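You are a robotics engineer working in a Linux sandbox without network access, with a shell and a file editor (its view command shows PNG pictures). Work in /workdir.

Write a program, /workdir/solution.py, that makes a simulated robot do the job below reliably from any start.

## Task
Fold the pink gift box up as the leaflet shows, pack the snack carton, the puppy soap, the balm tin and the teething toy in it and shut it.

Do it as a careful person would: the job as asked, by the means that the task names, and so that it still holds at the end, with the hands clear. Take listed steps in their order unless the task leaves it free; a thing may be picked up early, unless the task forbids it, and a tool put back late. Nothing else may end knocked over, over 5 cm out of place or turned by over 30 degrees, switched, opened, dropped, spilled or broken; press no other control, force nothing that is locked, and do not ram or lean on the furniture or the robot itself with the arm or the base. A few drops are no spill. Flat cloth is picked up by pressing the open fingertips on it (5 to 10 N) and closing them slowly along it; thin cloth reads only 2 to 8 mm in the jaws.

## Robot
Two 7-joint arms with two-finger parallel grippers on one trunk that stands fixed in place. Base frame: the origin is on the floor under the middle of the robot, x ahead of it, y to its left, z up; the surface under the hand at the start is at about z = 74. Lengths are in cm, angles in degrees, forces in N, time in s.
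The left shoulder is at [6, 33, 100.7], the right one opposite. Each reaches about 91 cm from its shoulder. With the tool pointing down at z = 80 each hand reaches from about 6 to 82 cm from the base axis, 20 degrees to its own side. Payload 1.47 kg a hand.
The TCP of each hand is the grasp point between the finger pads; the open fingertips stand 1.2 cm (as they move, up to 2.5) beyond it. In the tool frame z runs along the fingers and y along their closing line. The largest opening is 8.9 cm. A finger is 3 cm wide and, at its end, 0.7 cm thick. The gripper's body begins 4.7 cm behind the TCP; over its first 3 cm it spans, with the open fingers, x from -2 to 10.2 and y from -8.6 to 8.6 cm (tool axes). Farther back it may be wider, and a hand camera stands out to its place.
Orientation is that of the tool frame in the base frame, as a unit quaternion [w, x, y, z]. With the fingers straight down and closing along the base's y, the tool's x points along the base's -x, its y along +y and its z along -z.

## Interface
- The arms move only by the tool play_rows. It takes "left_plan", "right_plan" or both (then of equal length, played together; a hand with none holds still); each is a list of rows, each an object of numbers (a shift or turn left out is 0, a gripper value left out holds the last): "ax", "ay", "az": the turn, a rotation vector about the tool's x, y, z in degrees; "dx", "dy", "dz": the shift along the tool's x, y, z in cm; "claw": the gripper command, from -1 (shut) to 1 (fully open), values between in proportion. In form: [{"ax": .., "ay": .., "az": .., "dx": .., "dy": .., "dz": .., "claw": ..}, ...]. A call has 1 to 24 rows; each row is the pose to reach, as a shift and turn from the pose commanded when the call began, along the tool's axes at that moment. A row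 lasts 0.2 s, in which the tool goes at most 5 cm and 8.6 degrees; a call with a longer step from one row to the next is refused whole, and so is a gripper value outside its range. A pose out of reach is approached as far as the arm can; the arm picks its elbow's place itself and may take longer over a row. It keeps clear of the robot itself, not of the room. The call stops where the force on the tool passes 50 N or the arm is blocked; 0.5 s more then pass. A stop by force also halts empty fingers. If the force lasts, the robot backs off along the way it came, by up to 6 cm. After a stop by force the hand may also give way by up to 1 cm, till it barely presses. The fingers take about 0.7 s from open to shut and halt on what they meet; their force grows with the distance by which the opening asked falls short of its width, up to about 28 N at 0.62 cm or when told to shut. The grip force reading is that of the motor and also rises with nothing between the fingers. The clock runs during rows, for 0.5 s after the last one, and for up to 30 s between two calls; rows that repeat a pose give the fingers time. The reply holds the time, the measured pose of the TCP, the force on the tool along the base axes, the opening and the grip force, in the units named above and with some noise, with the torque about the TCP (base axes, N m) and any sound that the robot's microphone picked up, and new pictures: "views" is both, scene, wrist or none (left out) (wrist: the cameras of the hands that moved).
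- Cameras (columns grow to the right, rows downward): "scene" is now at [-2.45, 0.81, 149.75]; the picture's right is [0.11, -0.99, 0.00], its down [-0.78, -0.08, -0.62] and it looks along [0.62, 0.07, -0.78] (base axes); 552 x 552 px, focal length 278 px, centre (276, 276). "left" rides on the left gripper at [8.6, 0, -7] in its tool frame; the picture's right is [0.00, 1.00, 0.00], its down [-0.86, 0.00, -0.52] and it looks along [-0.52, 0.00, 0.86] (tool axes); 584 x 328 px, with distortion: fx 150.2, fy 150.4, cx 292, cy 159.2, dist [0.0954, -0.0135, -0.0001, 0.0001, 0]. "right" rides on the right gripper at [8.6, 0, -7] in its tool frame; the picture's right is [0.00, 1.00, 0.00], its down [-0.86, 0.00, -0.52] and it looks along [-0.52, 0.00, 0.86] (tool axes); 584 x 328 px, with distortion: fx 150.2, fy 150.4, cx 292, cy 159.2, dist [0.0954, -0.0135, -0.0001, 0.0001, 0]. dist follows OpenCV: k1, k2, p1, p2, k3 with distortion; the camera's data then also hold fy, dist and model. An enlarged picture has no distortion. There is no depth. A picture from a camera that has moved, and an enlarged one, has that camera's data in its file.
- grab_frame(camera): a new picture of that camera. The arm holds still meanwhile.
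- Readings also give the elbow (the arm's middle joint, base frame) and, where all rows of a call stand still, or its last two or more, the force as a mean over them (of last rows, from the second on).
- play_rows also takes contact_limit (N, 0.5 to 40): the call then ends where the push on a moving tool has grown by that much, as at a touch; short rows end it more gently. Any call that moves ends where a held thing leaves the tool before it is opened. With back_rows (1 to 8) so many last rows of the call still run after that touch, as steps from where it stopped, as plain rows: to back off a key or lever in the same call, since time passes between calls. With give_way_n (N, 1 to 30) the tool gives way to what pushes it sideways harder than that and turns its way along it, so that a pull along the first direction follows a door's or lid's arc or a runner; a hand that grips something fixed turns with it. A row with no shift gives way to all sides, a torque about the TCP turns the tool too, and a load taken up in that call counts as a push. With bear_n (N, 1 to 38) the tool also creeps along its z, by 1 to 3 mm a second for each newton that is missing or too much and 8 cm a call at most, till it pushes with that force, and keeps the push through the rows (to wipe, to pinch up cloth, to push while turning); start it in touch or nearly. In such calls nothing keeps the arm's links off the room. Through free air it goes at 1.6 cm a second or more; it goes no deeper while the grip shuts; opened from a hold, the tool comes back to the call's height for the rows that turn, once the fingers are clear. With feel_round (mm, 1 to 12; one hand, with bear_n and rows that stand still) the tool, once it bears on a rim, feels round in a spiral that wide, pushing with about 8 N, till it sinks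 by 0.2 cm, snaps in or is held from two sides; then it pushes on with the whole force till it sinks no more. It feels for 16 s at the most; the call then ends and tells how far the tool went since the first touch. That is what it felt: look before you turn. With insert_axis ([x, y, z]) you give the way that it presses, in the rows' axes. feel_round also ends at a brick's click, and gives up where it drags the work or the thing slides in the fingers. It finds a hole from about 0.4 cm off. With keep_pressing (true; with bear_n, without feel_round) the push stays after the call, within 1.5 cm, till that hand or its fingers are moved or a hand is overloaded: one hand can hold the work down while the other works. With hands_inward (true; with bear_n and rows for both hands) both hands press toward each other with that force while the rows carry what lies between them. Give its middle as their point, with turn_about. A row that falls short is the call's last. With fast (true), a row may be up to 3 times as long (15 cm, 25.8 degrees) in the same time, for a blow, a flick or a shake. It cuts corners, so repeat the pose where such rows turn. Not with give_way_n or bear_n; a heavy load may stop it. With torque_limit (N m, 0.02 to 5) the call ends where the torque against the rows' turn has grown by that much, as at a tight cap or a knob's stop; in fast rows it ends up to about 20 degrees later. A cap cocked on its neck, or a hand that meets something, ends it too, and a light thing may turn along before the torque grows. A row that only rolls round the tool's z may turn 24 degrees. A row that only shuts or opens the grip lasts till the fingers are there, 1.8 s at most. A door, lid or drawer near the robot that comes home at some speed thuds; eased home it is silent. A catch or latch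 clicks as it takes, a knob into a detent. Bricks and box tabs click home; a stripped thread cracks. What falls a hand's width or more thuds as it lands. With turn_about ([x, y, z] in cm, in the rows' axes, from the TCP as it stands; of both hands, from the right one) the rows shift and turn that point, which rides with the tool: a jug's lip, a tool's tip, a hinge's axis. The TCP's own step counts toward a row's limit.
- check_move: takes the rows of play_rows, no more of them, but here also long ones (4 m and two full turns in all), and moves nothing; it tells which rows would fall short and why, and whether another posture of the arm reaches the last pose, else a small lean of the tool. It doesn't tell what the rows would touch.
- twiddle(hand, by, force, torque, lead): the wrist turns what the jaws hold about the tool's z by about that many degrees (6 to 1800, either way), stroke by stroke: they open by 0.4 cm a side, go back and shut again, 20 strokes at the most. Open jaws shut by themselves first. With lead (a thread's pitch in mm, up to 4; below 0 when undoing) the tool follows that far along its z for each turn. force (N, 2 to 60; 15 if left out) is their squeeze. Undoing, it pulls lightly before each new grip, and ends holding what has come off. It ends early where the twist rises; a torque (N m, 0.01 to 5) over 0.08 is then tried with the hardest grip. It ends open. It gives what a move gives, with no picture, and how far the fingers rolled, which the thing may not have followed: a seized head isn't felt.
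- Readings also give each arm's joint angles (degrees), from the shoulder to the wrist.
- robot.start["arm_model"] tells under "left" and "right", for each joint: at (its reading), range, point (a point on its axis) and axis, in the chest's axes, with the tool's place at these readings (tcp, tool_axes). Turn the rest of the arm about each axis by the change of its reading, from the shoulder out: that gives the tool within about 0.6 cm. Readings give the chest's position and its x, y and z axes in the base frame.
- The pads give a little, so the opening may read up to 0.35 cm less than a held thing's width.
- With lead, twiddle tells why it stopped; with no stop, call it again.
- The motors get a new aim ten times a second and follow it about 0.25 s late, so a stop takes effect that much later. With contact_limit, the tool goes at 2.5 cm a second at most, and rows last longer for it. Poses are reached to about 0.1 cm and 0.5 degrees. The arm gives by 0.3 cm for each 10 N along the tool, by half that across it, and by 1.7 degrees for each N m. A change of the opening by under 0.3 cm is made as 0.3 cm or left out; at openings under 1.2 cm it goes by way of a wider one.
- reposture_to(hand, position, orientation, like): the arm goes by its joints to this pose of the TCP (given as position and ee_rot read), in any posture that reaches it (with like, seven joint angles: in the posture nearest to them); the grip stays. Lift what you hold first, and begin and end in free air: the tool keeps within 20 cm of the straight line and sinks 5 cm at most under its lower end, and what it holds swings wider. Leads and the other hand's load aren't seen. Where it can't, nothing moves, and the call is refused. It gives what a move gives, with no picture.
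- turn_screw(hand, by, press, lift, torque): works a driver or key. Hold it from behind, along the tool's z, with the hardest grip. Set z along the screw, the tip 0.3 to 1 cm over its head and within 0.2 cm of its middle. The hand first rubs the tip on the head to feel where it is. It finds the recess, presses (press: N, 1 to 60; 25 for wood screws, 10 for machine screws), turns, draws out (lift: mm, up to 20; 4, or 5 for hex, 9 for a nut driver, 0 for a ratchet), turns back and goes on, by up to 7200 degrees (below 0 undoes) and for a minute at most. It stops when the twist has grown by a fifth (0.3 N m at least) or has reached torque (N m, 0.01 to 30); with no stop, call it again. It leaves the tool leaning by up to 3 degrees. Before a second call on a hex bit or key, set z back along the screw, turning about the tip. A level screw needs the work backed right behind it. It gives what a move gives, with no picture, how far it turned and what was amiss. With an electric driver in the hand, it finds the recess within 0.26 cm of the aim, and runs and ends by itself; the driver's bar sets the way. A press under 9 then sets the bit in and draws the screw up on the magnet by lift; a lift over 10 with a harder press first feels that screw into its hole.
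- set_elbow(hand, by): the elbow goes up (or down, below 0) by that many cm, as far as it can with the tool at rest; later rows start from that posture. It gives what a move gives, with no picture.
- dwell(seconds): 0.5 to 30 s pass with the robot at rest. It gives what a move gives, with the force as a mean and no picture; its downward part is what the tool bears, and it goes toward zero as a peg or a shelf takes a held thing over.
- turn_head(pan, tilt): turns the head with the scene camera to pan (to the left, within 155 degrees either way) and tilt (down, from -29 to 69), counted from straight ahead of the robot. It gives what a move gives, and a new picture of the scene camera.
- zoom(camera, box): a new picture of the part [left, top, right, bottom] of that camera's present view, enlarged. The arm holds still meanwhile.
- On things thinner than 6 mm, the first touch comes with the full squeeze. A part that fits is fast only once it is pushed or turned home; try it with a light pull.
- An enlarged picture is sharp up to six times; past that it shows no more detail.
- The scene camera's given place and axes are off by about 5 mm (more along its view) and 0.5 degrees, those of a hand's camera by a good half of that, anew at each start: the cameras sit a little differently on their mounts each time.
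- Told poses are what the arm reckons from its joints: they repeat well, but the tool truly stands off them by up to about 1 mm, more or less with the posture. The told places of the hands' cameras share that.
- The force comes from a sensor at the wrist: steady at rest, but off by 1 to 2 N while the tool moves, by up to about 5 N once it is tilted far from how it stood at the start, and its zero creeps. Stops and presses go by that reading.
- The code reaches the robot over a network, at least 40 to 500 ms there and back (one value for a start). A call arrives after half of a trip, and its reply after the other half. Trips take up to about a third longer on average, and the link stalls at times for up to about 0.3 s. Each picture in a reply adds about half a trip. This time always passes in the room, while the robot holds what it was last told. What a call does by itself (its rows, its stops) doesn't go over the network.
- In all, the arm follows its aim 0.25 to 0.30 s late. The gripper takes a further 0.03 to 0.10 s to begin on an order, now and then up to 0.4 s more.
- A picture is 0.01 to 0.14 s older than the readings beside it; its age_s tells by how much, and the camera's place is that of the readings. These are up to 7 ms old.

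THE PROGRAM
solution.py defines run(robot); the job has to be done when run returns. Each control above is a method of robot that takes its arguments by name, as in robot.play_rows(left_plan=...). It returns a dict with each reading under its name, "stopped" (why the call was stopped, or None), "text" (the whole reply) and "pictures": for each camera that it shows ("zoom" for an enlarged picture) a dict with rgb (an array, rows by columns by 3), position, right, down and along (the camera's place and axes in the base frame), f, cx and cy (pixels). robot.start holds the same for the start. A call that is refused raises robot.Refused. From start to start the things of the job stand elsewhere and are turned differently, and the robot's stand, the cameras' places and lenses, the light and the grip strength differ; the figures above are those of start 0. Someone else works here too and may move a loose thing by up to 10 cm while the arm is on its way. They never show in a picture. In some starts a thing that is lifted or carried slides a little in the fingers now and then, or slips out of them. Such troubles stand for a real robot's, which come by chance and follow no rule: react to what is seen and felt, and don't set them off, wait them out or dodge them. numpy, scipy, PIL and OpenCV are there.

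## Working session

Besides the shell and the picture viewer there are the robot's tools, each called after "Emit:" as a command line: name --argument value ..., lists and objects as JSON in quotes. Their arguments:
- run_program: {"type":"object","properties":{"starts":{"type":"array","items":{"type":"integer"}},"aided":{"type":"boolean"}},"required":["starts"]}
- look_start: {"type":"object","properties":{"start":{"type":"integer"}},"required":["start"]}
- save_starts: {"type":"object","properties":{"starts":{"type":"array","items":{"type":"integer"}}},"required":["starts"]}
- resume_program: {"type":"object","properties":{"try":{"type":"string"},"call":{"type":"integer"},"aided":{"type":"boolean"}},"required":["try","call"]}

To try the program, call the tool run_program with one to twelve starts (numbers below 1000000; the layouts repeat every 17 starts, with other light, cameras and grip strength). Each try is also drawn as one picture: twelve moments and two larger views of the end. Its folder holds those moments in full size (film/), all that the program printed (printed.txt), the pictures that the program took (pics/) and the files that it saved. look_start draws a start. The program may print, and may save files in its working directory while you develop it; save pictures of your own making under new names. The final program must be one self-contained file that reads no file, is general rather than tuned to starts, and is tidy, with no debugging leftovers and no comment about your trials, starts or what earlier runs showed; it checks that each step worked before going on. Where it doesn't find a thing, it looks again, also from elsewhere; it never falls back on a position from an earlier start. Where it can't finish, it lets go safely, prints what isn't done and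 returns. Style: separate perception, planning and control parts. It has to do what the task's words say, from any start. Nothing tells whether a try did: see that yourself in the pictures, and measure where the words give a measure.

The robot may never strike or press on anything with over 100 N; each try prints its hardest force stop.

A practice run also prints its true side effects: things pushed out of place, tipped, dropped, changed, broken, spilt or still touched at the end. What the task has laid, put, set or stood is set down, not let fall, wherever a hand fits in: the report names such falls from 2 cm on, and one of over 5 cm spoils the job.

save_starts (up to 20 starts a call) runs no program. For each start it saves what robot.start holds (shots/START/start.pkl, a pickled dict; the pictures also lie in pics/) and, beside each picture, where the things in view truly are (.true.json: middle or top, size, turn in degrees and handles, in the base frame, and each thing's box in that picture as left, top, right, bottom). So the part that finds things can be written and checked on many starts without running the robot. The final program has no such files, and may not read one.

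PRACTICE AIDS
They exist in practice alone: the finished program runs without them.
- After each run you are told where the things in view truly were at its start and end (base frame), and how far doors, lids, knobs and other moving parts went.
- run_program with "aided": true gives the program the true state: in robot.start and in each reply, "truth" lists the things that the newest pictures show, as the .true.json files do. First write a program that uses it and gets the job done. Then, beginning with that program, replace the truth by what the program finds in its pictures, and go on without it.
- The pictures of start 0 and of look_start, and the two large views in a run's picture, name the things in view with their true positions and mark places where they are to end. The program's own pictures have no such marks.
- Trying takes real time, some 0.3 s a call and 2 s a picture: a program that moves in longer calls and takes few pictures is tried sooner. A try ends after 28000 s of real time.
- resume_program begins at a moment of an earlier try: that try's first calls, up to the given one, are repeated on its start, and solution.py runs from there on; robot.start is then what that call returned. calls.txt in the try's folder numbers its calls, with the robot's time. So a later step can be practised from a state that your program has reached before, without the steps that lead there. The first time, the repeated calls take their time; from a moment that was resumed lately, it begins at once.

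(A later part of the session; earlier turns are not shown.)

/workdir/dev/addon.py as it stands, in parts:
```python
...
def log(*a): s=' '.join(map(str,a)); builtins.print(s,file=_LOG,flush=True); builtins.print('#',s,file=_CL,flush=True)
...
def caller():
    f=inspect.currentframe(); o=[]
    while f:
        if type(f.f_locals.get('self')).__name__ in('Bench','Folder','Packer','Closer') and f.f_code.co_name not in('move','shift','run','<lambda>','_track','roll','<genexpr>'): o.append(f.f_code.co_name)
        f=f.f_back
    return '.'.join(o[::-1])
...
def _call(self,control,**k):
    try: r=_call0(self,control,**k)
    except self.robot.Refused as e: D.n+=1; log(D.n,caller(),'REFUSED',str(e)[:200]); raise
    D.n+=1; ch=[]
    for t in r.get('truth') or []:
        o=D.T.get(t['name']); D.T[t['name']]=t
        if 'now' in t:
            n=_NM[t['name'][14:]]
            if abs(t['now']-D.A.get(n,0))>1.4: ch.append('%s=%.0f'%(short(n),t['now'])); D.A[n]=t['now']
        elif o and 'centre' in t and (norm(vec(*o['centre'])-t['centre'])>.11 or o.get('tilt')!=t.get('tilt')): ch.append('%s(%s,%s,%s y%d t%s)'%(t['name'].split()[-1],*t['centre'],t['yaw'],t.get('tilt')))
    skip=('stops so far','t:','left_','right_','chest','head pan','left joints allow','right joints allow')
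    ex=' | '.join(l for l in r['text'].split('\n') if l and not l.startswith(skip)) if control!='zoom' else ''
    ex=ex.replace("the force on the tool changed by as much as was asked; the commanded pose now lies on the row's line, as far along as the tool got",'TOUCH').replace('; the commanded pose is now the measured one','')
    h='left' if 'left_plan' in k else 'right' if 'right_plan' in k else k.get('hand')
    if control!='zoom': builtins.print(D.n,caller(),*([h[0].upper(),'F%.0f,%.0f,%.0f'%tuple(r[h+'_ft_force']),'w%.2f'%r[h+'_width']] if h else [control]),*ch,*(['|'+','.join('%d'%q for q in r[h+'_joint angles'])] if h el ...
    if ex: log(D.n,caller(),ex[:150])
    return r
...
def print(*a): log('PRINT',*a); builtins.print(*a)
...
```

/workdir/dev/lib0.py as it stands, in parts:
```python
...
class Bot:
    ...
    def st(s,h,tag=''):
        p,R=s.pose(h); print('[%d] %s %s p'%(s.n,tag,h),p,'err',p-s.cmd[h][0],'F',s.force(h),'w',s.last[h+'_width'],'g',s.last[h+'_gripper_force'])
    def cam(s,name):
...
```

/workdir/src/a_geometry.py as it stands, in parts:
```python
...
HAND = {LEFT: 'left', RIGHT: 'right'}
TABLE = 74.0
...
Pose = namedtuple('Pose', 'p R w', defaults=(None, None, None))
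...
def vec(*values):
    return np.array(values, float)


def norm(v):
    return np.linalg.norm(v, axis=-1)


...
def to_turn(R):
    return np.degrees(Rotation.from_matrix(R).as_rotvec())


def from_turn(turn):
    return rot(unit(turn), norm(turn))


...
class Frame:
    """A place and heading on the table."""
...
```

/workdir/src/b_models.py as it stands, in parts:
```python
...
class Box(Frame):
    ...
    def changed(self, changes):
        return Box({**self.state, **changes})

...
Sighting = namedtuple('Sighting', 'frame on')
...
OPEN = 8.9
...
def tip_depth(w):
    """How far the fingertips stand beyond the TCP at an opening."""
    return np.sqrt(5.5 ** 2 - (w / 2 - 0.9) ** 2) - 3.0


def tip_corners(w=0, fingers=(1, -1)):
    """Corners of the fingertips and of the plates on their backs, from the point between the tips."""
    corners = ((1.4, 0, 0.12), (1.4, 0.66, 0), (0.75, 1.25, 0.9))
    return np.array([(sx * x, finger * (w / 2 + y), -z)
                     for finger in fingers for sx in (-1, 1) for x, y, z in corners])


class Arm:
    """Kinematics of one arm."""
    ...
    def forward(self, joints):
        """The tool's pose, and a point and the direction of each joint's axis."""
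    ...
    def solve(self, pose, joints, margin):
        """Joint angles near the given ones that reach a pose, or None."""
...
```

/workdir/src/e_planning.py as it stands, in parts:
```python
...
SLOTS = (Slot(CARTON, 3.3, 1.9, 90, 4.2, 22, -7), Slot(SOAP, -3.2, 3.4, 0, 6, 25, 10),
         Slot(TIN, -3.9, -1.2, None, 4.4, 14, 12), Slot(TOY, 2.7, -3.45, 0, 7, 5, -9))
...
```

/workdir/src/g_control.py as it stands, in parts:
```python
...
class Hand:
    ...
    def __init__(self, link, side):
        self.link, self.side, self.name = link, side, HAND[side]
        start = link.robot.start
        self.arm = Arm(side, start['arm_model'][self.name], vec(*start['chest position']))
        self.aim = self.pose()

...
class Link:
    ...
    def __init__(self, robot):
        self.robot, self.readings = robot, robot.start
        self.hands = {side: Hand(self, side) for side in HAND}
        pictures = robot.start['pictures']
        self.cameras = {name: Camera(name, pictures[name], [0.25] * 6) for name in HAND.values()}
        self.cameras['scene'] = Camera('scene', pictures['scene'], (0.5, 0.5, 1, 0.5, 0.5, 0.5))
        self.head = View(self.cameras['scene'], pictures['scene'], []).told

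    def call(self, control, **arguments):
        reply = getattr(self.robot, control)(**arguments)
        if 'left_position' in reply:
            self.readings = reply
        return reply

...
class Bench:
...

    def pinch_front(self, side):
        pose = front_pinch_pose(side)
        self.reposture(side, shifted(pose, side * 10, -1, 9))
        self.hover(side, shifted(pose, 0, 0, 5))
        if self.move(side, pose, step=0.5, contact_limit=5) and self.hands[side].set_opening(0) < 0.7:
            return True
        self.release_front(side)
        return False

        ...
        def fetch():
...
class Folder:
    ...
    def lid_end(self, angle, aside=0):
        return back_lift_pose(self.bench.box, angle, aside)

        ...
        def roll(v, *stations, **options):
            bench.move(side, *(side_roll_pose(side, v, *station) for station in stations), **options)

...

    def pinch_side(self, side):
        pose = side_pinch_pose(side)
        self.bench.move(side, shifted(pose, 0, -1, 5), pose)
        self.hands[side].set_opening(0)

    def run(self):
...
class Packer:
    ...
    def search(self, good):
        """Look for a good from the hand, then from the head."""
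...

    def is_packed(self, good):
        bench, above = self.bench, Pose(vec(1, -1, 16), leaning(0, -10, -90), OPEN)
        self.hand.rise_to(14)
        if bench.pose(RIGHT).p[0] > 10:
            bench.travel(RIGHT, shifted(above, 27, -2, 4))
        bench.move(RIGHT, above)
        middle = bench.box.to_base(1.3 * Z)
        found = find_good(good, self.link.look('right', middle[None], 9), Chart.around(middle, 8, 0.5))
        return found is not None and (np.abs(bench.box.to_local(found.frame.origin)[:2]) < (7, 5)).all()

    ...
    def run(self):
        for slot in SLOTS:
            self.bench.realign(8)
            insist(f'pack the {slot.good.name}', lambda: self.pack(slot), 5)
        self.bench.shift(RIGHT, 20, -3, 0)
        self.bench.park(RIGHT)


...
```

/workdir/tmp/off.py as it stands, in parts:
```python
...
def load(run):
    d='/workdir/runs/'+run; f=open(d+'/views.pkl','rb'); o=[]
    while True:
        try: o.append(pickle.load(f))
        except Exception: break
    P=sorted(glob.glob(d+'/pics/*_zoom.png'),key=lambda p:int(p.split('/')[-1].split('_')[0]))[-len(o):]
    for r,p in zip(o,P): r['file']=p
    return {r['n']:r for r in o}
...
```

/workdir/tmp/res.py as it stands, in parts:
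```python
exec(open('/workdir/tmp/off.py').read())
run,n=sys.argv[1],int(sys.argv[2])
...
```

Emit:
run_program --starts '[0,1,6,8,12,15]' --aided true

```text
start 0: the program ran to its end; ended at 76 s after 39 calls; force stops 0; side effects: none; picture: runs/043_start0/film.png
truly, at the start (base frame, cm): pink gift box middle [60.6, 31.4, 74.1], turned -80.0 degrees; snack carton middle [70.1, -13.2, 75.8], turned 137.0 degrees; pink gift box inside top [61.0, 31.4, 74.3], turned -80.0 degrees; puppy soap middle [68.3, -20.8, 75.7], turned 144.0 degrees; balm tin middle [77.6, -10.6, 75.7], turned 140.0 degrees; teething toy middle [78.9, -3.3, 75.7], turned 145.0 degrees; pink gift box front wall middle [52.0, 29.8, 74.1], turned to 0.0 degrees (shut 90.0, open 0.0); pink gift box right front ear middle [54.0, 18.9, 74.1], turned to -0.0 degrees (shut 90.0, open 0.0); pink gift box left front ear middle [50.1, 40.8, 74.1], turned to -0.0 degrees (shut 90.0, open 0.0); pink gift box right outer wall middle [62.6, 19.8, 74.1], turned to -0.0 degrees (shut 90.0, open 0.0); pink gift box right wall top middle [63.2, 16.6, 74.1], turned to 0.0 degrees (shut 90.0, open 0.0); pink gift box left outer wall middle [58.6, 42.9, 74.1], turned to -0.0 degrees (shut 90.0, open 0.0); pink gift box right inner wall middle [63.8, 13.5, 74.1], turned to 0.0 degrees (shut 90.0, open 0.0); pink gift box left wall top middle [58.0, 46.1, 74.1], turned to 0.0 degrees (shut 90.0, open 0.0); pink gift box back wall middle [69.3, 32.9, 74.1], turned to -0.0 degrees (shut 90.0, open 0.0); pink gift box left inner wall middle [57.5, 49.3, 74.1], turned to 0.0 degrees (shut 90.0, open 0.0)
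truly, at the end (base frame, cm): pink gift box middle [46.7, 19.1, 74.2], turned -91.0 degrees; snack carton middle [70.1, -13.2, 75.8], turned 137.0 degrees; pink gift box inside top [47.1, 19.1, 74.3], turned -91.0 degrees; puppy soap middle [68.3, -20.8, 75.7], turned 144.0 degrees; balm tin middle [77.6, -10.6, 75.7], turned 140.0 degrees; teething toy middle [78.9, -3.3, 75.7], turned 145.0 degrees; pink gift box left inner wall middle [47.0, 37.3, 74.2], turned to -0.0 degrees (shut 90.0, open 0.0); pink gift box right inner wall middle [46.5, 0.9, 74.2], turned to -0.0 degrees (shut 90.0, open 0.0); pink gift box left wall top middle [47.0, 34.1, 74.2], turned to -0.0 degrees (shut 90.0, open 0.0); pink gift box right wall top middle [46.5, 4.1, 74.2], turned to -0.0 degrees (shut 90.0, open 0.0); pink gift box left outer wall middle [46.9, 30.9, 74.2], turned to 0.0 degrees (shut 90.0, open 0.0); pink gift box left front ear middle [38.2, 30.3, 74.2], turned to 0.0 degrees (shut 90.0, open 0.0); pink gift box right outer wall middle [46.6, 7.4, 74.2], turned to 0.0 degrees (shut 90.0, open 0.0); pink gift box right front ear middle [37.9, 8.1, 74.2], turned to 0.0 degrees (shut 90.0, open 0.0); pink gift box left back ear middle [55.6, 30.1, 74.2], turned to 0.0 degrees (shut 90.0, open 0.0); pink gift box right back ear middle [55.2, 7.9, 74.2], turned to 0.0 degrees (shut 90.0, open 0.0)
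truly, parts that move: pink gift box front wall turns from 90 (shut) to 0 (open) degrees: 0 at the start, 0 to 0 on the way, 0 at the end; pink gift box right front ear turns from 90 (shut) to 0 (open) degrees: -0 at the start, -0 to -0 on the way, 0 at the end; pink gift box left front ear turns from 90 (shut) to 0 (open) degrees: -0 at the start, -0 to -0 on the way, 0 at the end; pink gift box right outer wall turns from 90 (shut) to 0 (open) degrees: -0 at the start, -0 to -0 on the way, 0 at the end; pink gift box right wall top turns from 90 (shut) to 0 (open) degrees: 0 at the start, 0 to 0 on the way, -0 at the end; pink gift box left outer wall turns from 90 (shut) to 0 (open) degrees: -0 at the start, -0 to -0 on the way, 0 at the end; pink gift box right inner wall turns from 90 (shut) to 0 (open) degrees: 0 at the start, 0 to 0 on the way, -0 at the end; pink gift box left wall top turns from 90 (shut) to 0 (open) degrees: 0 at the start, 0 to 0 on the way, -0 at the end

start 1: the program ran to its end; ended at 111 s after 70 calls; force stops 0; side effects: none; picture: runs/043_start1/film.png
truly, at the start (base frame, cm): pink gift box middle [65.4, 27.5, 74.1], turned 42.0 degrees; snack carton middle [74.3, -18.3, 75.8], turned -79.0 degrees; pink gift box inside top [65.1, 27.8, 74.3], turned 42.0 degrees; puppy soap middle [80.2, -13.2, 75.7], turned -72.0 degrees; balm tin middle [66.7, -16.2, 75.7], turned -76.0 degrees; teething toy middle [61.5, -21.3, 75.7], turned -71.0 degrees; pink gift box left inner wall middle [51.8, 15.4, 74.1], turned to 0.0 degrees (shut 90.0, open 0.0); pink gift box left wall top middle [54.2, 17.6, 74.1], turned to 0.0 degrees (shut 90.0, open 0.0); pink gift box left back ear middle [51.3, 26.6, 74.1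], turned to 0.0 degrees (shut 90.0, open 0.0); pink gift box left outer wall middle [56.6, 19.7, 74.1], turned to -0.0 degrees (shut 90.0, open 0.0); pink gift box left lid wing middle [46.4, 34.1, 74.1], turned to 0.0 degrees (shut 90.0, open 0.0); pink gift box left front ear middle [62.8, 13.7, 74.1], turned to -0.0 degrees (shut 90.0, open 0.0); pink gift box back wall middle [59.5, 34.1, 74.1], turned to -0.0 degrees (shut 90.0, open 0.0); pink gift box lid middle [53.8, 40.6, 74.1], turned to -0.0 degrees (shut 90.0, open 0.0); pink gift box front wall middle [71.2, 21.0, 74.1], turned to 0.0 degrees (shut 90.0, open 0.0); pink gift box tuck flap middle [48.3, 46.7, 74.1], turned to 0.0 degrees (shut 90.0, open 0.0)
truly, at the end (base frame, cm): pink gift box middle [51.7, 18.0, 74.2], turned -90.0 degrees; snack carton middle [74.3, -18.3, 75.8], turned -79.0 degrees; pink gift box inside top [52.1, 18.0, 74.3], turned -90.0 degrees; puppy soap middle [80.2, -13.2, 75.7], turned -72.0 degrees; balm tin middle [66.7, -16.2, 75.7], turned -76.0 degrees; teething toy middle [61.5, -21.3, 75.7], turned -71.0 degrees; pink gift box left inner wall middle [51.6, 36.2, 74.2], turned to -0.0 degrees (shut 90.0, open 0.0); pink gift box right inner wall middle [51.8, -0.2, 74.2], turned to -0.0 degrees (shut 90.0, open 0.0); pink gift box left wall top middle [51.6, 33.0, 74.2], turned to -0.0 degrees (shut 90.0, open 0.0); pink gift box right wall top middle [51.8, 3.0, 74.2], turned to -0.0 degrees (shut 90.0, open 0.0); pink gift box left outer wall middle [51.7, 29.7, 74.2], turned to 0.0 degrees (shut 90.0, open 0.0); pink gift box right outer wall middle [51.8, 6.2, 74.2], turned to 0.0 degrees (shut 90.0, open 0.0); pink gift box left front ear middle [43.0,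 29.1, 74.2], turned to 0.0 degrees (shut 90.0, open 0.0); pink gift box right front ear middle [43.1, 6.8, 74.2], turned to 0.0 degrees (shut 90.0, open 0.0); pink gift box left back ear middle [60.3, 29.1, 74.2], turned to 0.1 degrees (shut 90.0, open 0.0); pink gift box right back ear middle [60.4, 6.9, 74.2], turned to 0.1 degrees (shut 90.0, open 0.0)
truly, parts that move: pink gift box left inner wall turns from 90 (shut) to 0 (open) degrees: 0 at the start, 0 to 0 on the way, -0 at the end; pink gift box left wall top turns from 90 (shut) to 0 (open) degrees: 0 at the start, 0 to 0 on the way, -0 at the end; pink gift box left back ear turns from 90 (shut) to 0 (open) degrees: 0 at the start, 0 to 0.1 on the way, 0.1 at the end; pink gift box left outer wall turns from 90 (shut) to 0 (open) degrees: -0 at the start, -0 to 0.1 on the way, 0 at the end; pink gift box left lid wing turns from 90 (shut) to 0 (open) degrees: 0 at the start, 0 to 0.1 on the way, 0.1 at the end; pink gift box left front ear turns from 90 (shut) to 0 (open) degrees: -0 at the start, -0 to -0 on the way, 0 at the end; pink gift box back wall turns from 90 (shut) to 0 (open) degrees: -0 at the start, -0 to -0 on the way, -0 at the end; pink gift box lid turns from 90 (shut) to 0 (open) degrees: -0 at the start, -0 to -0 on the way, 0 at the end

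start 6: the program ran to its end; ended at 74 s after 46 calls; force stops 0; side effects: none; picture: runs/043_start6/film.png
truly, at the start (base frame, cm): pink gift box middle [61.0, 19.5, 74.1], turned -139.0 degrees; snack carton middle [67.0, -24.9, 75.8], turned -105.0 degrees; pink gift box inside top [61.2, 19.2, 74.3], turned -139.0 degrees; puppy soap middle [74.6, -22.9, 75.7], turned -98.0 degrees; balm tin middle [61.2, -19.7, 75.7], turned -102.0 degrees; teething toy middle [54.2, -22.0, 75.7], turned -97.0 degrees; pink gift box right inner wall middle [47.2, 7.6, 74.1], turned to 0.0 degrees (shut 90.0, open 0.0); pink gift box right wall top middle [49.6, 9.7, 74.1], turned to 0.0 degrees (shut 90.0, open 0.0); pink gift box right front ear middle [46.9, 18.8, 74.1], turned to -0.0 degrees (shut 90.0, open 0.0); pink gift box right outer wall middle [52.1, 11.8, 74.1], turned to -0.0 degrees (shut 90.0, open 0.0); pink gift box right back ear middle [58.2, 5.7, 74.1], turned to 0.0 degrees (shut 90.0, open 0.0); pink gift box front wall middle [55.2, 26.1, 74.1], turned to 0.0 degrees (shut 90.0, open 0.0); pink gift box back wall middle [66.7, 12.8, 74.1], turned to -0.0 degrees (shut 90.0, open 0.0); pink gift box right lid wing middle [65.0, -0.3, 74.1], turned to 0.0 degrees (shut 90.0, open 0.0); pink gift box left front ear middle [63.7, 33.3, 74.1], turned to -0.0 degrees (shut 90.0, open 0.0); pink gift box lid middle [72.4, 6.3, 74.1], turned to -0.0 degrees (shut 90.0, open 0.0)
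truly, at the end (base frame, cm): pink gift box middle [41.7, 18.2, 74.2], turned -91.0 degrees; snack carton middle [67.0, -24.9, 75.8], turned -105.0 degrees; pink gift box inside top [42.1, 18.2, 74.3], turned -91.0 degrees; puppy soap middle [74.6, -22.9, 75.7], turned -98.0 degrees; balm tin middle [61.2, -19.7, 75.7], turned -102.0 degrees; teething toy middle [54.2, -22.0, 75.7], turned -97.0 degrees; pink gift box right inner wall middle [41.4, 0.1, 74.2], turned to -0.0 degrees (shut 90.0, open 0.0); pink gift box left inner wall middle [42.1, 36.4, 74.2], turned to -0.0 degrees (shut 90.0, open 0.0); pink gift box right wall top middle [41.4, 3.2, 74.2], turned to -0.0 degrees (shut 90.0, open 0.0); pink gift box left wall top middle [42.1, 33.2, 74.2], turned to -0.0 degrees (shut 90.0, open 0.0); pink gift box right outer wall middle [41.5, 6.5, 74.2], turned to 0.0 degrees (shut 90.0, open 0.0); pink gift box left outer wall middle [42.0, 30.0, 74.2], turned to 0.0 degrees (shut 90.0, open 0.0); pink gift box right front ear middle [32.8, 7.3, 74.2], turned to 0.0 degrees (shut 90.0, open 0.0); pink gift box left front ear middle [33.3, 29.5, 74.2], turned to 0.0 degrees (shut 90.0, open 0.0); pink gift box right back ear middle [50.2, 6.9, 74.2], turned to 0.0 degrees (shut 90.0, open 0.0); pink gift box left back ear middle [50.6, 29.1, 74.2], turned to 0.0 degrees (shut 90.0, open 0.0)
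truly, parts that move: pink gift box right inner wall turns from 90 (shut) to 0 (open) degrees: 0 at the start, 0 to 0 on the way, -0 at the end; pink gift box right wall top turns from 90 (shut) to 0 (open) degrees: 0 at the start, 0 to 0 on the way, -0 at the end; pink gift box right front ear turns from 90 (shut) to 0 (open) degrees: -0 at the start, -0 to -0 on the way, 0 at the end; pink gift box right outer wall turns from 90 (shut) to 0 (open) degrees: -0 at the start, -0 to -0 on the way, 0 at the end; pink gift box right back ear turns from 90 (shut) to 0 (open) degrees: 0 at the start, 0 to 0 on the way, 0 at the end; pink gift box front wall turns from 90 (shut) to 0 (open) degrees: 0 at the start, 0 to 0 on the way, 0 at the end; pink gift box back wall turns from 90 (shut) to 0 (open) degrees: -0 at the start, -0 to -0 on the way, -0 at the end; pink gift box right lid wing turns from 90 (shut) to 0 (open) degrees: 0 at the start, 0 to 0 on the way, 0 at the end

start 8: the program ran to its end; ended at 55 s after 34 calls; force stops 0; side effects: none; picture: runs/043_start8/film.png
truly, at the start (base frame, cm): pink gift box middle [55.8, 30.2, 74.1], turned -82.0 degrees; snack carton middle [62.1, -10.0, 75.8], turned 46.0 degrees; pink gift box inside top [56.2, 30.3, 74.3], turned -82.0 degrees; puppy soap middle [54.5, -8.1, 75.7], turned 53.0 degrees; balm tin middle [64.6, -17.5, 75.7], turned 49.0 degrees; teething toy middle [71.9, -18.9, 75.7], turned 54.0 degrees; pink gift box front wall middle [47.1, 29.1, 74.1], turned to 0.0 degrees (shut 90.0, open 0.0); pink gift box right front ear middle [48.7, 18.1, 74.1], turned to -0.0 degrees (shut 90.0, open 0.0); pink gift box right outer wall middle [57.4, 18.6, 74.1], turned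 to -0.0 degrees (shut 90.0, open 0.0); pink gift box left front ear middle [45.7, 40.1, 74.1], turned to -0.0 degrees (shut 90.0, open 0.0); pink gift box right wall top middle [57.8, 15.4, 74.1], turned to 0.0 degrees (shut 90.0, open 0.0); pink gift box right inner wall middle [58.2, 12.2, 74.1], turned to 0.0 degrees (shut 90.0, open 0.0); pink gift box left outer wall middle [54.2, 41.9, 74.1], turned to -0.0 degrees (shut 90.0, open 0.0); pink gift box right back ear middle [65.9, 20.4, 74.1], turned to 0.0 degrees (shut 90.0, open 0.0); pink gift box back wall middle [64.5, 31.4, 74.1], turned to -0.0 degrees (shut 90.0, open 0.0); pink gift box left wall top middle [53.8, 45.1, 74.1], turned to 0.0 degrees (shut 90.0, open 0.0)
truly, at the end (base frame, cm): pink gift box middle [42.3, 17.6, 74.2], turned -90.0 degrees; snack carton middle [62.1, -10.0, 75.8], turned 46.0 degrees; pink gift box inside top [42.7, 17.6, 74.3], turned -90.0 degrees; puppy soap middle [54.5, -8.1, 75.7], turned 53.0 degrees; balm tin middle [64.6, -17.5, 75.7], turned 49.0 degrees; teething toy middle [71.9, -18.9, 75.7], turned 54.0 degrees; pink gift box right inner wall middle [42.4, -0.5, 74.1], turned to 0.0 degrees (shut 90.0, open 0.0); pink gift box left inner wall middle [42.2, 35.8, 74.2], turned to 0.0 degrees (shut 90.0, open 0.0); pink gift box right wall top middle [42.3, 2.7, 74.1], turned to 0.0 degrees (shut 90.0, open 0.0); pink gift box left wall top middle [42.2, 32.6, 74.2], turned to 0.0 degrees (shut 90.0, open 0.0); pink gift box right outer wall middle [42.3, 5.9, 74.2], turned to -0.0 degrees (shut 90.0, open 0.0); pink gift box right front ear middle [33.6, 6.5, 74.2], turned to 0.0 degrees (shut 90.0, open 0.0); pink gift box left outer wall middle [42.2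, 29.4, 74.2], turned to 0.0 degrees (shut 90.0, open 0.0); pink gift box left front ear middle [33.5, 28.7, 74.2], turned to 0.0 degrees (shut 90.0, open 0.0); pink gift box right back ear middle [51.0, 6.6, 74.2], turned to 0.0 degrees (shut 90.0, open 0.0); pink gift box left back ear middle [50.9, 28.8, 74.2], turned to 0.0 degrees (shut 90.0, open 0.0)
truly, parts that move: pink gift box front wall turns from 90 (shut) to 0 (open) degrees: 0 at the start, 0 to 0 on the way, 0 at the end; pink gift box right front ear turns from 90 (shut) to 0 (open) degrees: -0 at the start, -0 to -0 on the way, 0 at the end; pink gift box right outer wall turns from 90 (shut) to 0 (open) degrees: -0 at the start, -0 to -0 on the way, -0 at the end; pink gift box left front ear turns from 90 (shut) to 0 (open) degrees: -0 at the start, -0 to -0 on the way, 0 at the end; pink gift box right wall top turns from 90 (shut) to 0 (open) degrees: 0 at the start, 0 to 0 on the way, 0 at the end; pink gift box right inner wall turns from 90 (shut) to 0 (open) degrees: 0 at the start, 0 to 0 on the way, 0 at the end; pink gift box left outer wall turns from 90 (shut) to 0 (open) degrees: -0 at the start, -0 to -0 on the way, 0 at the end; pink gift box right back ear turns from 90 (shut) to 0 (open) degrees: 0 at the start, 0 to 0 on the way, 0 at the end

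start 12: the program ran to its end; ended at 69 s after 32 calls; force stops 0; side effects: none; picture: runs/043_start12/film.png
truly, at the start (base frame, cm): pink gift box middle [57.1, 24.2, 74.1], turned -109.0 degrees; snack carton middle [64.3, -8.5, 75.8], turned 26.0 degrees; pink gift box inside top [57.5, 24.1, 74.3], turned -109.0 degrees; puppy soap middle [57.9, -4.0, 75.7], turned 33.0 degrees; balm tin middle [64.1, -16.4, 75.7], turned 29.0 degrees; teething toy middle [70.5, -20.2, 75.7], turned 34.0 degrees; pink gift box right front ear middle [45.3, 16.5, 74.1], turned to -0.0 degrees (shut 90.0, open 0.0); pink gift box front wall middle [48.8, 27.0, 74.1], turned to 0.0 degrees (shut 90.0, open 0.0); pink gift box right outer wall middle [53.3, 13.1, 74.1], turned to -0.0 degrees (shut 90.0, open 0.0); pink gift box right wall top middle [52.3, 10.0, 74.1], turned to 0.0 degrees (shut 90.0, open 0.0); pink gift box right inner wall middle [51.3, 7.0, 74.1], turned to 0.0 degrees (shut 90.0, open 0.0); pink gift box left front ear middle [52.4, 37.5, 74.1], turned to -0.0 degrees (shut 90.0, open 0.0); gift goods board middle [64.5, -11.8, 74.6], turned 29.0 degrees; pink gift box right back ear middle [61.7, 10.9, 74.1], turned to 0.0 degrees (shut 90.0, open 0.0); pink gift box left outer wall middle [60.8, 35.3, 74.1], turned to -0.0 degrees (shut 90.0, open 0.0); pink gift box back wall middle [65.4, 21.4, 74.1], turned to -0.0 degrees (shut 90.0, open 0.0)
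truly, at the end (base frame, cm): pink gift box middle [41.9, 19.6, 74.2], turned -90.0 degrees; snack carton middle [64.3, -8.5, 75.8], turned 26.0 degrees; pink gift box inside top [42.3, 19.6, 74.3], turned -90.0 degrees; puppy soap middle [57.9, -4.0, 75.7], turned 33.0 degrees; balm tin middle [64.1, -16.4, 75.7], turned 29.0 degrees; teething toy middle [70.5, -20.2, 75.7], turned 34.0 degrees; pink gift box right inner wall middle [41.8, 1.5, 74.2], turned to -0.0 degrees (shut 90.0, open 0.0); pink gift box left inner wall middle [42.0, 37.8, 74.2], turned to -0.0 degrees (shut 90.0, open 0.0); pink gift box right wall top middle [41.8, 4.6, 74.2], turned to -0.0 degrees (shut 90.0, open 0.0); pink gift box left wall top middle [42.0, 34.6, 74.2], turned to -0.0 degrees (shut 90.0, open 0.0); pink gift box right outer wall middle [41.8, 7.9, 74.2], turned to 0.0 degrees (shut 90.0, open 0.0); pink gift box left outer wall middle [42.0, 31.4, 74.2], turned to 0.0 degrees (shut 90.0, open 0.0); pink gift box right front ear middle [33.2, 8.6, 74.2], turned to 0.0 degrees (shut 90.0, open 0.0); pink gift box left front ear middle [33.3, 30.8, 74.2], turned to 0.0 degrees (shut 90.0, open 0.0); pink gift box right back ear middle [50.5, 8.5, 74.2], turned to 0.0 degrees (shut 90.0, open 0.0); pink gift box left back ear middle [50.7, 30.7, 74.2], turned to 0.0 degrees (shut 90.0, open 0.0)
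truly, parts that move: pink gift box right front ear turns from 90 (shut) to 0 (open) degrees: -0 at the start, -0 to -0 on the way, 0 at the end; pink gift box front wall turns from 90 (shut) to 0 (open) degrees: 0 at the start, 0 to 0 on the way, 0 at the end; pink gift box right outer wall turns from 90 (shut) to 0 (open) degrees: -0 at the start, -0 to -0 on the way, 0 at the end; pink gift box right wall top turns from 90 (shut) to 0 (open) degrees: 0 at the start, 0 to 0 on the way, -0 at the end; pink gift box right inner wall turns from 90 (shut) to 0 (open) degrees: 0 at the start, 0 to 0 on the way, -0 at the end; pink gift box left front ear turns from 90 (shut) to 0 (open) degrees: -0 at the start, -0 to -0 on the way, 0 at the end; pink gift box right back ear turns from 90 (shut) to 0 (open) degrees: 0 at the start, 0 to 0 on the way, 0 at the end; pink gift box left outer wall turns from 90 (shut) to 0 (open) degrees: -0 at the start, -0 to -0 on the way, 0 at the end

start 15: the program ran to its end; ended at 111 s after 53 calls; force stops 0; side effects: none; picture: runs/043_start15/film.png
truly, at the start (base frame, cm): pink gift box middle [57.6, 15.4, 74.1], turned -3.0 degrees; snack carton middle [76.7, -15.9, 75.8], turned -86.0 degrees; pink gift box inside top [57.7, 15.8, 74.3], turned -3.0 degrees; puppy soap middle [83.2, -11.5, 75.7], turned -79.0 degrees; balm tin middle [69.5, -12.7, 75.7], turned -83.0 degrees; teething toy middle [63.6, -17.2, 75.7], turned -78.0 degrees; pink gift box left wall top middle [42.7, 16.2, 74.1], turned to -0.0 degrees (shut 90.0, open 0.0); pink gift box left outer wall middle [45.9, 16.0, 74.1], turned to -0.0 degrees (shut 90.0, open 0.0); pink gift box left inner wall middle [39.5, 16.3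, 74.1], turned to -0.0 degrees (shut 90.0, open 0.0); pink gift box left back ear middle [47.0, 24.6, 74.1], turned to 0.0 degrees (shut 90.0, open 0.0); pink gift box left front ear middle [46.1, 7.3, 74.1], turned to -0.0 degrees (shut 90.0, open 0.0); pink gift box back wall middle [58.1, 24.2, 74.1], turned to -0.0 degrees (shut 90.0, open 0.0); pink gift box front wall middle [57.2, 6.6, 74.1], turned to 0.0 degrees (shut 90.0, open 0.0); pink gift box left lid wing middle [48.7, 33.4, 74.1], turned to 0.0 degrees (shut 90.0, open 0.0); pink gift box lid middle [58.5, 32.8, 74.1], turned to -0.0 degrees (shut 90.0, open 0.0); pink gift box right outer wall middle [69.4, 14.8, 74.1], turned to -0.0 degrees (shut 90.0, open 0.0)
truly, at the end (base frame, cm): pink gift box middle [41.8, 17.4, 74.2], turned -90.0 degrees; snack carton middle [76.7, -15.9, 75.8], turned -86.0 degrees; pink gift box inside top [42.2, 17.4, 74.3], turned -90.0 degrees; puppy soap middle [83.2, -11.5, 75.7], turned -79.0 degrees; balm tin middle [69.5, -12.7, 75.7], turned -83.0 degrees; teething toy middle [63.6, -17.2, 75.7], turned -78.0 degrees; pink gift box right inner wall middle [42.0, -0.8, 74.2], turned to -0.0 degrees (shut 90.0, open 0.0); pink gift box left inner wall middle [41.7, 35.6, 74.2], turned to -0.0 degrees (shut 90.0, open 0.0); pink gift box right wall top middle [42.0, 2.4, 74.2], turned to -0.0 degrees (shut 90.0, open 0.0); pink gift box left wall top middle [41.7, 32.4, 74.2], turned to -0.0 degrees (shut 90.0, open 0.0); pink gift box right outer wall middle [41.9, 5.6, 74.2], turned to 0.0 degrees (shut 90.0, open 0.0); pink gift box right front ear middle [33.3, 6.2, 74.2], turned to 0.0 degrees (shut 90.0, open 0.0); pink gift box left outer wall middle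 [41.7, 29.1, 74.2], turned to 0.0 degrees (shut 90.0, open 0.0); pink gift box left front ear middle [33.1, 28.4, 74.2], turned to 0.0 degrees (shut 90.0, open 0.0); pink gift box right back ear middle [50.6, 6.4, 74.2], turned to 0.0 degrees (shut 90.0, open 0.0); pink gift box left back ear middle [50.4, 28.6, 74.2], turned to 0.1 degrees (shut 90.0, open 0.0)
truly, parts that move: pink gift box left wall top turns from 90 (shut) to 0 (open) degrees: -0 at the start, -0 to -0 on the way, -0 at the end; pink gift box left outer wall turns from 90 (shut) to 0 (open) degrees: -0 at the start, -0 to -0 on the way, 0 at the end; pink gift box left inner wall turns from 90 (shut) to 0 (open) degrees: -0 at the start, -0 to -0 on the way, -0 at the end; pink gift box left back ear turns from 90 (shut) to 0 (open) degrees: 0 at the start, 0 to 0.1 on the way, 0.1 at the end; pink gift box left front ear turns from 90 (shut) to 0 (open) degrees: -0 at the start, -0 to -0 on the way, 0 at the end; pink gift box back wall turns from 90 (shut) to 0 (open) degrees: -0 at the start, -0 to -0 on the way, -0 at the end; pink gift box front wall turns from 90 (shut) to 0 (open) degrees: 0 at the start, 0 to 0 on the way, 0 at the end; pink gift box left lid wing turns from 90 (shut) to 0 (open) degrees: 0 at the start, 0 to 0.1 on the way, 0.1 at the end
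```

```bash
cd /workdir; cat > tmp/sm <<'E'
#!/bin/bash
# sm NNN : short summary of each start of a run (only the unusual lines)
for d in /workdir/runs/$1_*; do echo "== $(basename $d)"; python3 - $d <<'P'
import sys,re,collections
seen=collections.Counter()
for l in open(sys.argv[1]+'/log.txt'):
    l=l.rstrip(); w=l.split()
    if not w or l.startswith('  '): continue
    who=w[1] if len(w)>1 else ''
    if 'left the tool' in l and not who.startswith('pack'): continue
    if 'TOUCH' in l and (who.endswith('touch_side_edge') or who=='pack.lay'): continue
    m=re.search(r'SHORT ([\d.]+) cm (\d+)',l)
    if m and float(m[1])<2.6 and int(m[2])<6: continue
    if 'heard: click, click' in l and 'lock' in who: continue
    m=re.search(r'e\((\S+) (\S+) (\S+)\) (\S+)(.*)',l) or re.search(r'\d -?\d+\.\d -?\d+\.\d ()()() (\d\.\d\d)(.*)',l)
    if m and 'NOFIT' not in l:
        bad=m[1] and seen['cal'] and (max(abs(float(m[1])),abs(float(m[2])))>.25 or abs(float(m[3]))>1.1)
        if who.startswith('start_back'): seen['cal']=1
        if not bad:
            if who in('set_back_wall','set_front_wall','fold_ear','straighten_back_wall','fold_wing','fold_flap','shut_lid','start_back_wall','lock_side'): print(' '.join(x.split('/')[0] for x in m[5].split()[-1:]),end=' ')
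            elif who.startswith('realign.fetch.pinch'): print('REALIGN',*w[2:5],end=' ')
            continue
    m=re.search(r' e \[ *(\S+) +(\S+) *\]',l)
    if m and max(abs(float(m[1])),abs(float(m[2])))<(.35 if 'approach' in who else .9): continue
    if not m and re.search(r'(board|box) \[',l): continue
    print('\n'+l[:130].replace('stopped in ','').replace(', approached as far as the arm can',''),end=' ')
print()
P
done | grep -v '^$'
E
chmod +x tmp/sm; tmp/sm 043
```

```text
== 043_start0
edge 45.0 -90.4 work [46.99 17.99] e(0.17 -0.91 -0.5) 
, in run 
AttributeError: 'int' object has no attribute 'origin' 
END calls 39 t 74.4 
== 043_start1
6 _survey.survey.track.measure NOFIT scene 0.79 e(0.40 0.16 -0.6) 
8 _survey.survey.track.measure NOFIT scene 0.78 e(0.39 0.17 -0.6) 
edge 50.4 -90.0 work [52.4 18. ] e(0.40 0.16 -0.6) 
11 slide_blank.hover.track.measure NOFIT scene 0.73 e(0.60 -0.17 -0.7) 
13 slide_blank.hover.track.measure NOFIT scene 0.74 e(0.59 -0.16 -0.7) 
17 slide_blank.track.measure NOFIT scene 0.78 e(0.61 -0.24 -0.4) 
19 slide_blank.track.measure NOFIT scene 0.78 e(0.61 -0.24 -0.4) 
46 slide_blank.track.measure NOFIT scene 0.74 e(0.29 -0.23 0.5) 
48 slide_blank.track.measure NOFIT scene 0.73 e(0.29 -0.23 0.5) 
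51 slide_blank.track.measure NOFIT scene 0.78 e(0.34 -0.23 0.3) 
53 slide_blank.track.measure NOFIT scene 0.79 e(0.35 -0.24 0.3) 
54 calibrate.track.measure NOFIT scene 0.76 e(0.34 -0.23 0.3) 
56 calibrate.track.measure NOFIT scene 0.78 e(0.34 -0.24 0.3) 
65 calibrate.travel right hand out of reach: row 16 (row 16: the arm is stretched; short by 0.7  
, in run 
AttributeError: 'int' object has no attribute 'origin' 
END calls 70 t 109.7 
== 043_start12
edge 39.3 -89.6 work [41.3  19.51] e(-0.68 0.21 0.8) 
, in run 
AttributeError: 'int' object has no attribute 'origin' 
END calls 32 t 66.9 
== 043_start15
edge 40.2 -90.0 work [42.2 18. ] e(0.30 0.53 0.1) 
, in run 
AttributeError: 'int' object has no attribute 'origin' 
END calls 53 t 110.0 
== 043_start6
edge 39.2 -90.0 work [41.2 18. ] e(-0.75 0.04 -0.1) 
, in run 
AttributeError: 'int' object has no attribute 'origin' 
END calls 46 t 72.8 
== 043_start8
edge 39.9 -89.8 work [41.91 18.51] e(-0.05 0.66 -0.2) 
, in run 
AttributeError: 'int' object has no attribute 'origin' 
END calls 34 t 54.8 
```

```bash
cd /workdir; sed -i 's/back_lift_pose/self.lid_end/g; s/return self.lid_end(self.bench.box/return back_lift_pose(self.bench.box/' src/g_control.py
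cat > tmp/dry.py <<'E'
# kinematic dry run with stubbed perception: python3 tmp/dry.py 1 5 ...
exec(open('/workdir/tmp/off.py').read())
import inspect
def who():
    f=inspect.currentframe(); o=[]
    while f:
        if type(f.f_locals.get('self')).__name__ in('Bench','Folder','Packer','Closer') and f.f_code.co_name not in('move','shift','run','<lambda>'): o.append(f.f_code.co_name)
        f=f.f_back
    return '.'.join(o[::-1])
class Fake:
    class Refused(Exception): pass
    def __init__(s,n):
        s.start=pickle.load(open('/workdir/shots/%d/start.pkl'%n,'rb')); s.r={k:v for k,v in s.start.items() if k!='pictures'}; s.r['t']=0; s.n=0; s.seen=set()
        s.arm={h:Arm(sd,s.start['arm_model'][h],vec(*s.start['chest position'])) for sd,h in HAND.items()}
    def set(s,h,q,w=None):
        P=s.arm[h].forward(q)[0]; s.r[h+'_joint angles']=q; s.r[h+'_position']=P.p; s.r[h+'_ee_rot']=np.roll(Rotation.from_matrix(P.R).as_quat(),1); s.r[h+'_gripper_force']=10
        if w is not None: s.r[h+'_width']=w
    def note(s,*a):
        if (who(),a[:2]) not in s.seen: s.seen.add((who(),a[:2])); print('  ',s.n,who(),*a)
    def play_rows(s,left_plan=None,right_plan=None,**k):
        h='left' if left_plan else 'right'; rows=left_plan or right_plan; q=np.array(s.r[h+'_joint angles']); A=s.arm[h]; P=A.forward(q)[0]; s.n+=1
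        lp,lR=np.zeros(3),np.eye(3); text=''; stop=None; assert len(rows)<=24
        json.dumps([rows,k])
        for i,r in enumerate(rows):
            d=vec(r['dx'],r['dy'],r['dz']); R=from_turn(vec(r['ax'],r['ay'],r['az']))
            if norm(d-lp)>5 or norm(to_turn(lR.T@R))>8.6: raise Exception('step')
            lp,lR=d,R; G=Pose(P.p+P.R@d,P.R@R); q2=A.solve(G,q,0); w=(r['claw']+1)/2*OPEN
            if q2 is None: text='out of reach'; s.note(h,'unreachable',G.p,q.round())
            else: q=q2
            if abs(q[6])>165 or abs(q[0])>160: s.note(h,'near limit',q.round())
            low=(G.p+(tip_corners(w)+tip_depth(w)*Z)@G.R.T)[:,2].min()
            if low<TABLE-.05 and G.p[0]>EDGE-1.5: s.note(h,'below table',G.p)
            W=who()
            if w<.1 and ('lock_side' in W or 'pinch_side' in W): w=.95
            if w<.1 and 'pinch_front' in W: w=.27
            if 'pick' in W or 'lay' in W: w+=.3*any(abs(w+.35-x.width)<.02 for x in SLOTS)
            s.set(h,q,w); s.r['t']+=.2
            if k.get('contact_limit')==1.5 and i==12: stop='touch'; text='stopped in row 13'; break
        s.r['t']+=.9
        return {**s.r,'text':text+' click','stopped':stop}
    def reposture_to(s,hand,like,**k): s.set(hand,np.array(like)); s.n+=1; s.r['t']+=4; return {**s.r,'text':'','stopped':None}
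    def dwell(s,seconds): s.r['t']+=seconds; s.n+=1; return {**s.r,'text':'','stopped':None}
    def zoom(s,camera,box): s.n+=1; return {'pictures':{'zoom':s.start['pictures']['scene']},'text':''}
def measure_box(b,v,u): return b.changed({n:max(b[n],30) for n in u if n=='back'})
def agreement(b,v): return 1
def fit_box(b,*a,**k): return b
for n in map(int,sys.argv[1:]):
    T={t['name']:t for t in (lambda j:j if isinstance(j,list) else j['things'])(json.load(open(glob.glob('/workdir/shots/%d/pics/*scene.true.json'%n)[0])))}
    def search_box(b,v): t=T['pink gift box']; return b.changed(dict(x=t['centre'][0],y=t['centre'][1],yaw=t['yaw']))
    def find_good(g,v,c):
        t=T[g.name]
        if 'is_packed' in who() or 'inspect' in who():
            s=[s for s in SLOTS if s.good is g][0]; m=c.points.mean(axis=(0,1)); return Sighting(Frame(m[0]+s.v,m[1]-s.u,-90+(s.across or 0),74.26),'box')
        return Sighting(Frame(*t['centre'][:2],t['yaw'],74.8),'board')
    EDGE={0:45.5,1:50.4}.get(n,39.6); r=Fake(n); print('start',n); run(r); print('  calls',r.n,'t %.0f'%r.r['t'])
E
time python3 tmp/dry.py 1 5
```

```text
start 1
Not done: fold the box up, pack the goods, shut the box (could not slide the blank to the edge).
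  calls 144 t 131
start 5
The gift box is folded, packed and shut.
  calls 358 t 801
real	0m11.397s
user	0m9.963s
sys	0m0.280s
```

```bash
cd /workdir; sed -i 's/^def agreement(b,v): return 1/def agreement(b,v): return 1\nClutter.distance=lambda s,p: np.full(p.shape[:-1],9.)\ndef find_table_edge(v): return Frame(EDGE,20,-90)/' tmp/dry.py; time python3 tmp/dry.py 0 1 2 3 4 6 7 8 9 10 11 12 13 14 15 16 | grep -v -e "^The gift" -e "  calls" | cut -c1-150
```

```text
start 0
start 1
   51 calibrate.travel right unreachable [ 57.4  13.  100. ] [ 32.  43.  16.  51. -11.  87. 135.]
   366 shut_lid.back_up right unreachable [68.86 10.75 77.98] [ 24.  79. -17.  30.  69.  79.   1.]
start 2
start 3
start 4
start 6
Not done: fold the box up, pack the goods, shut the box (could not slide the blank to the edge).
start 7
start 8
   210 pack.approach right unreachable [62.72 -9.36 91.97] [ 37.  54. -24.  46.   7. 102. -34.]
start 9
start 10
   280 pack.lay.carry right near limit [ 96.  30. -66. 131.  43.  39. 170.]
   282 pack.lay.carry right unreachable [46.59 -8.21 80.5 ] [101.  38. -72. 129.  51.  45. 175.]
   283 pack.put_back right near limit [106.  40. -79. 129.  51.  50. 175.]
Not done: pack the goods, shut the box (could not pack the teething toy).
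start 11
start 12
start 13
   211 pack.approach right unreachable [ 68.33 -27.99  91.97] [ 22.  56. -30.  42.  10. 102. -41.]
start 14
   211 pack.approach right unreachable [ 67.13 -17.69  91.97] [ 32.  54. -27.  47.   5.  97. -48.]
start 15
   220 pack.approach right near limit [  66.   -5.  -46.  131.   -3.   27. -172.]
   220 pack.approach right unreachable [ 57.32 -14.93  95.99] [  66.   -5.  -46.  131.   -3.   27. -172.]
   247 pack.pick right near limit [ 37.  69. -44.  54.  50.  46. 166.]
   251 pack.lay.carry right near limit [104.  27. -62. 143.  56.   8. 170.]
   253 pack.lay.carry right unreachable [46.59 -0.34 82.95] [108.  34. -61. 133.  68.  15. 175.]
   254 pack.put_back right unreachable [46.59 -1.   83.89] [108.  34. -61. 133.  68.  15. 175.]
   254 pack.put_back right near limit [108.  34. -61. 133.  68.  15. 175.]
   258 pack.search right near limit [ 39.  67. -54.  52.  55.  55. 166.]
   343 let_go right near limit [ 45.  55. -59.  58.  50.  63. 166.]
Not done: pack the goods, shut the box (could not pack the puppy soap).
start 16
real	2m8.472s
user	1m58.853s
sys	0m0.795s
```

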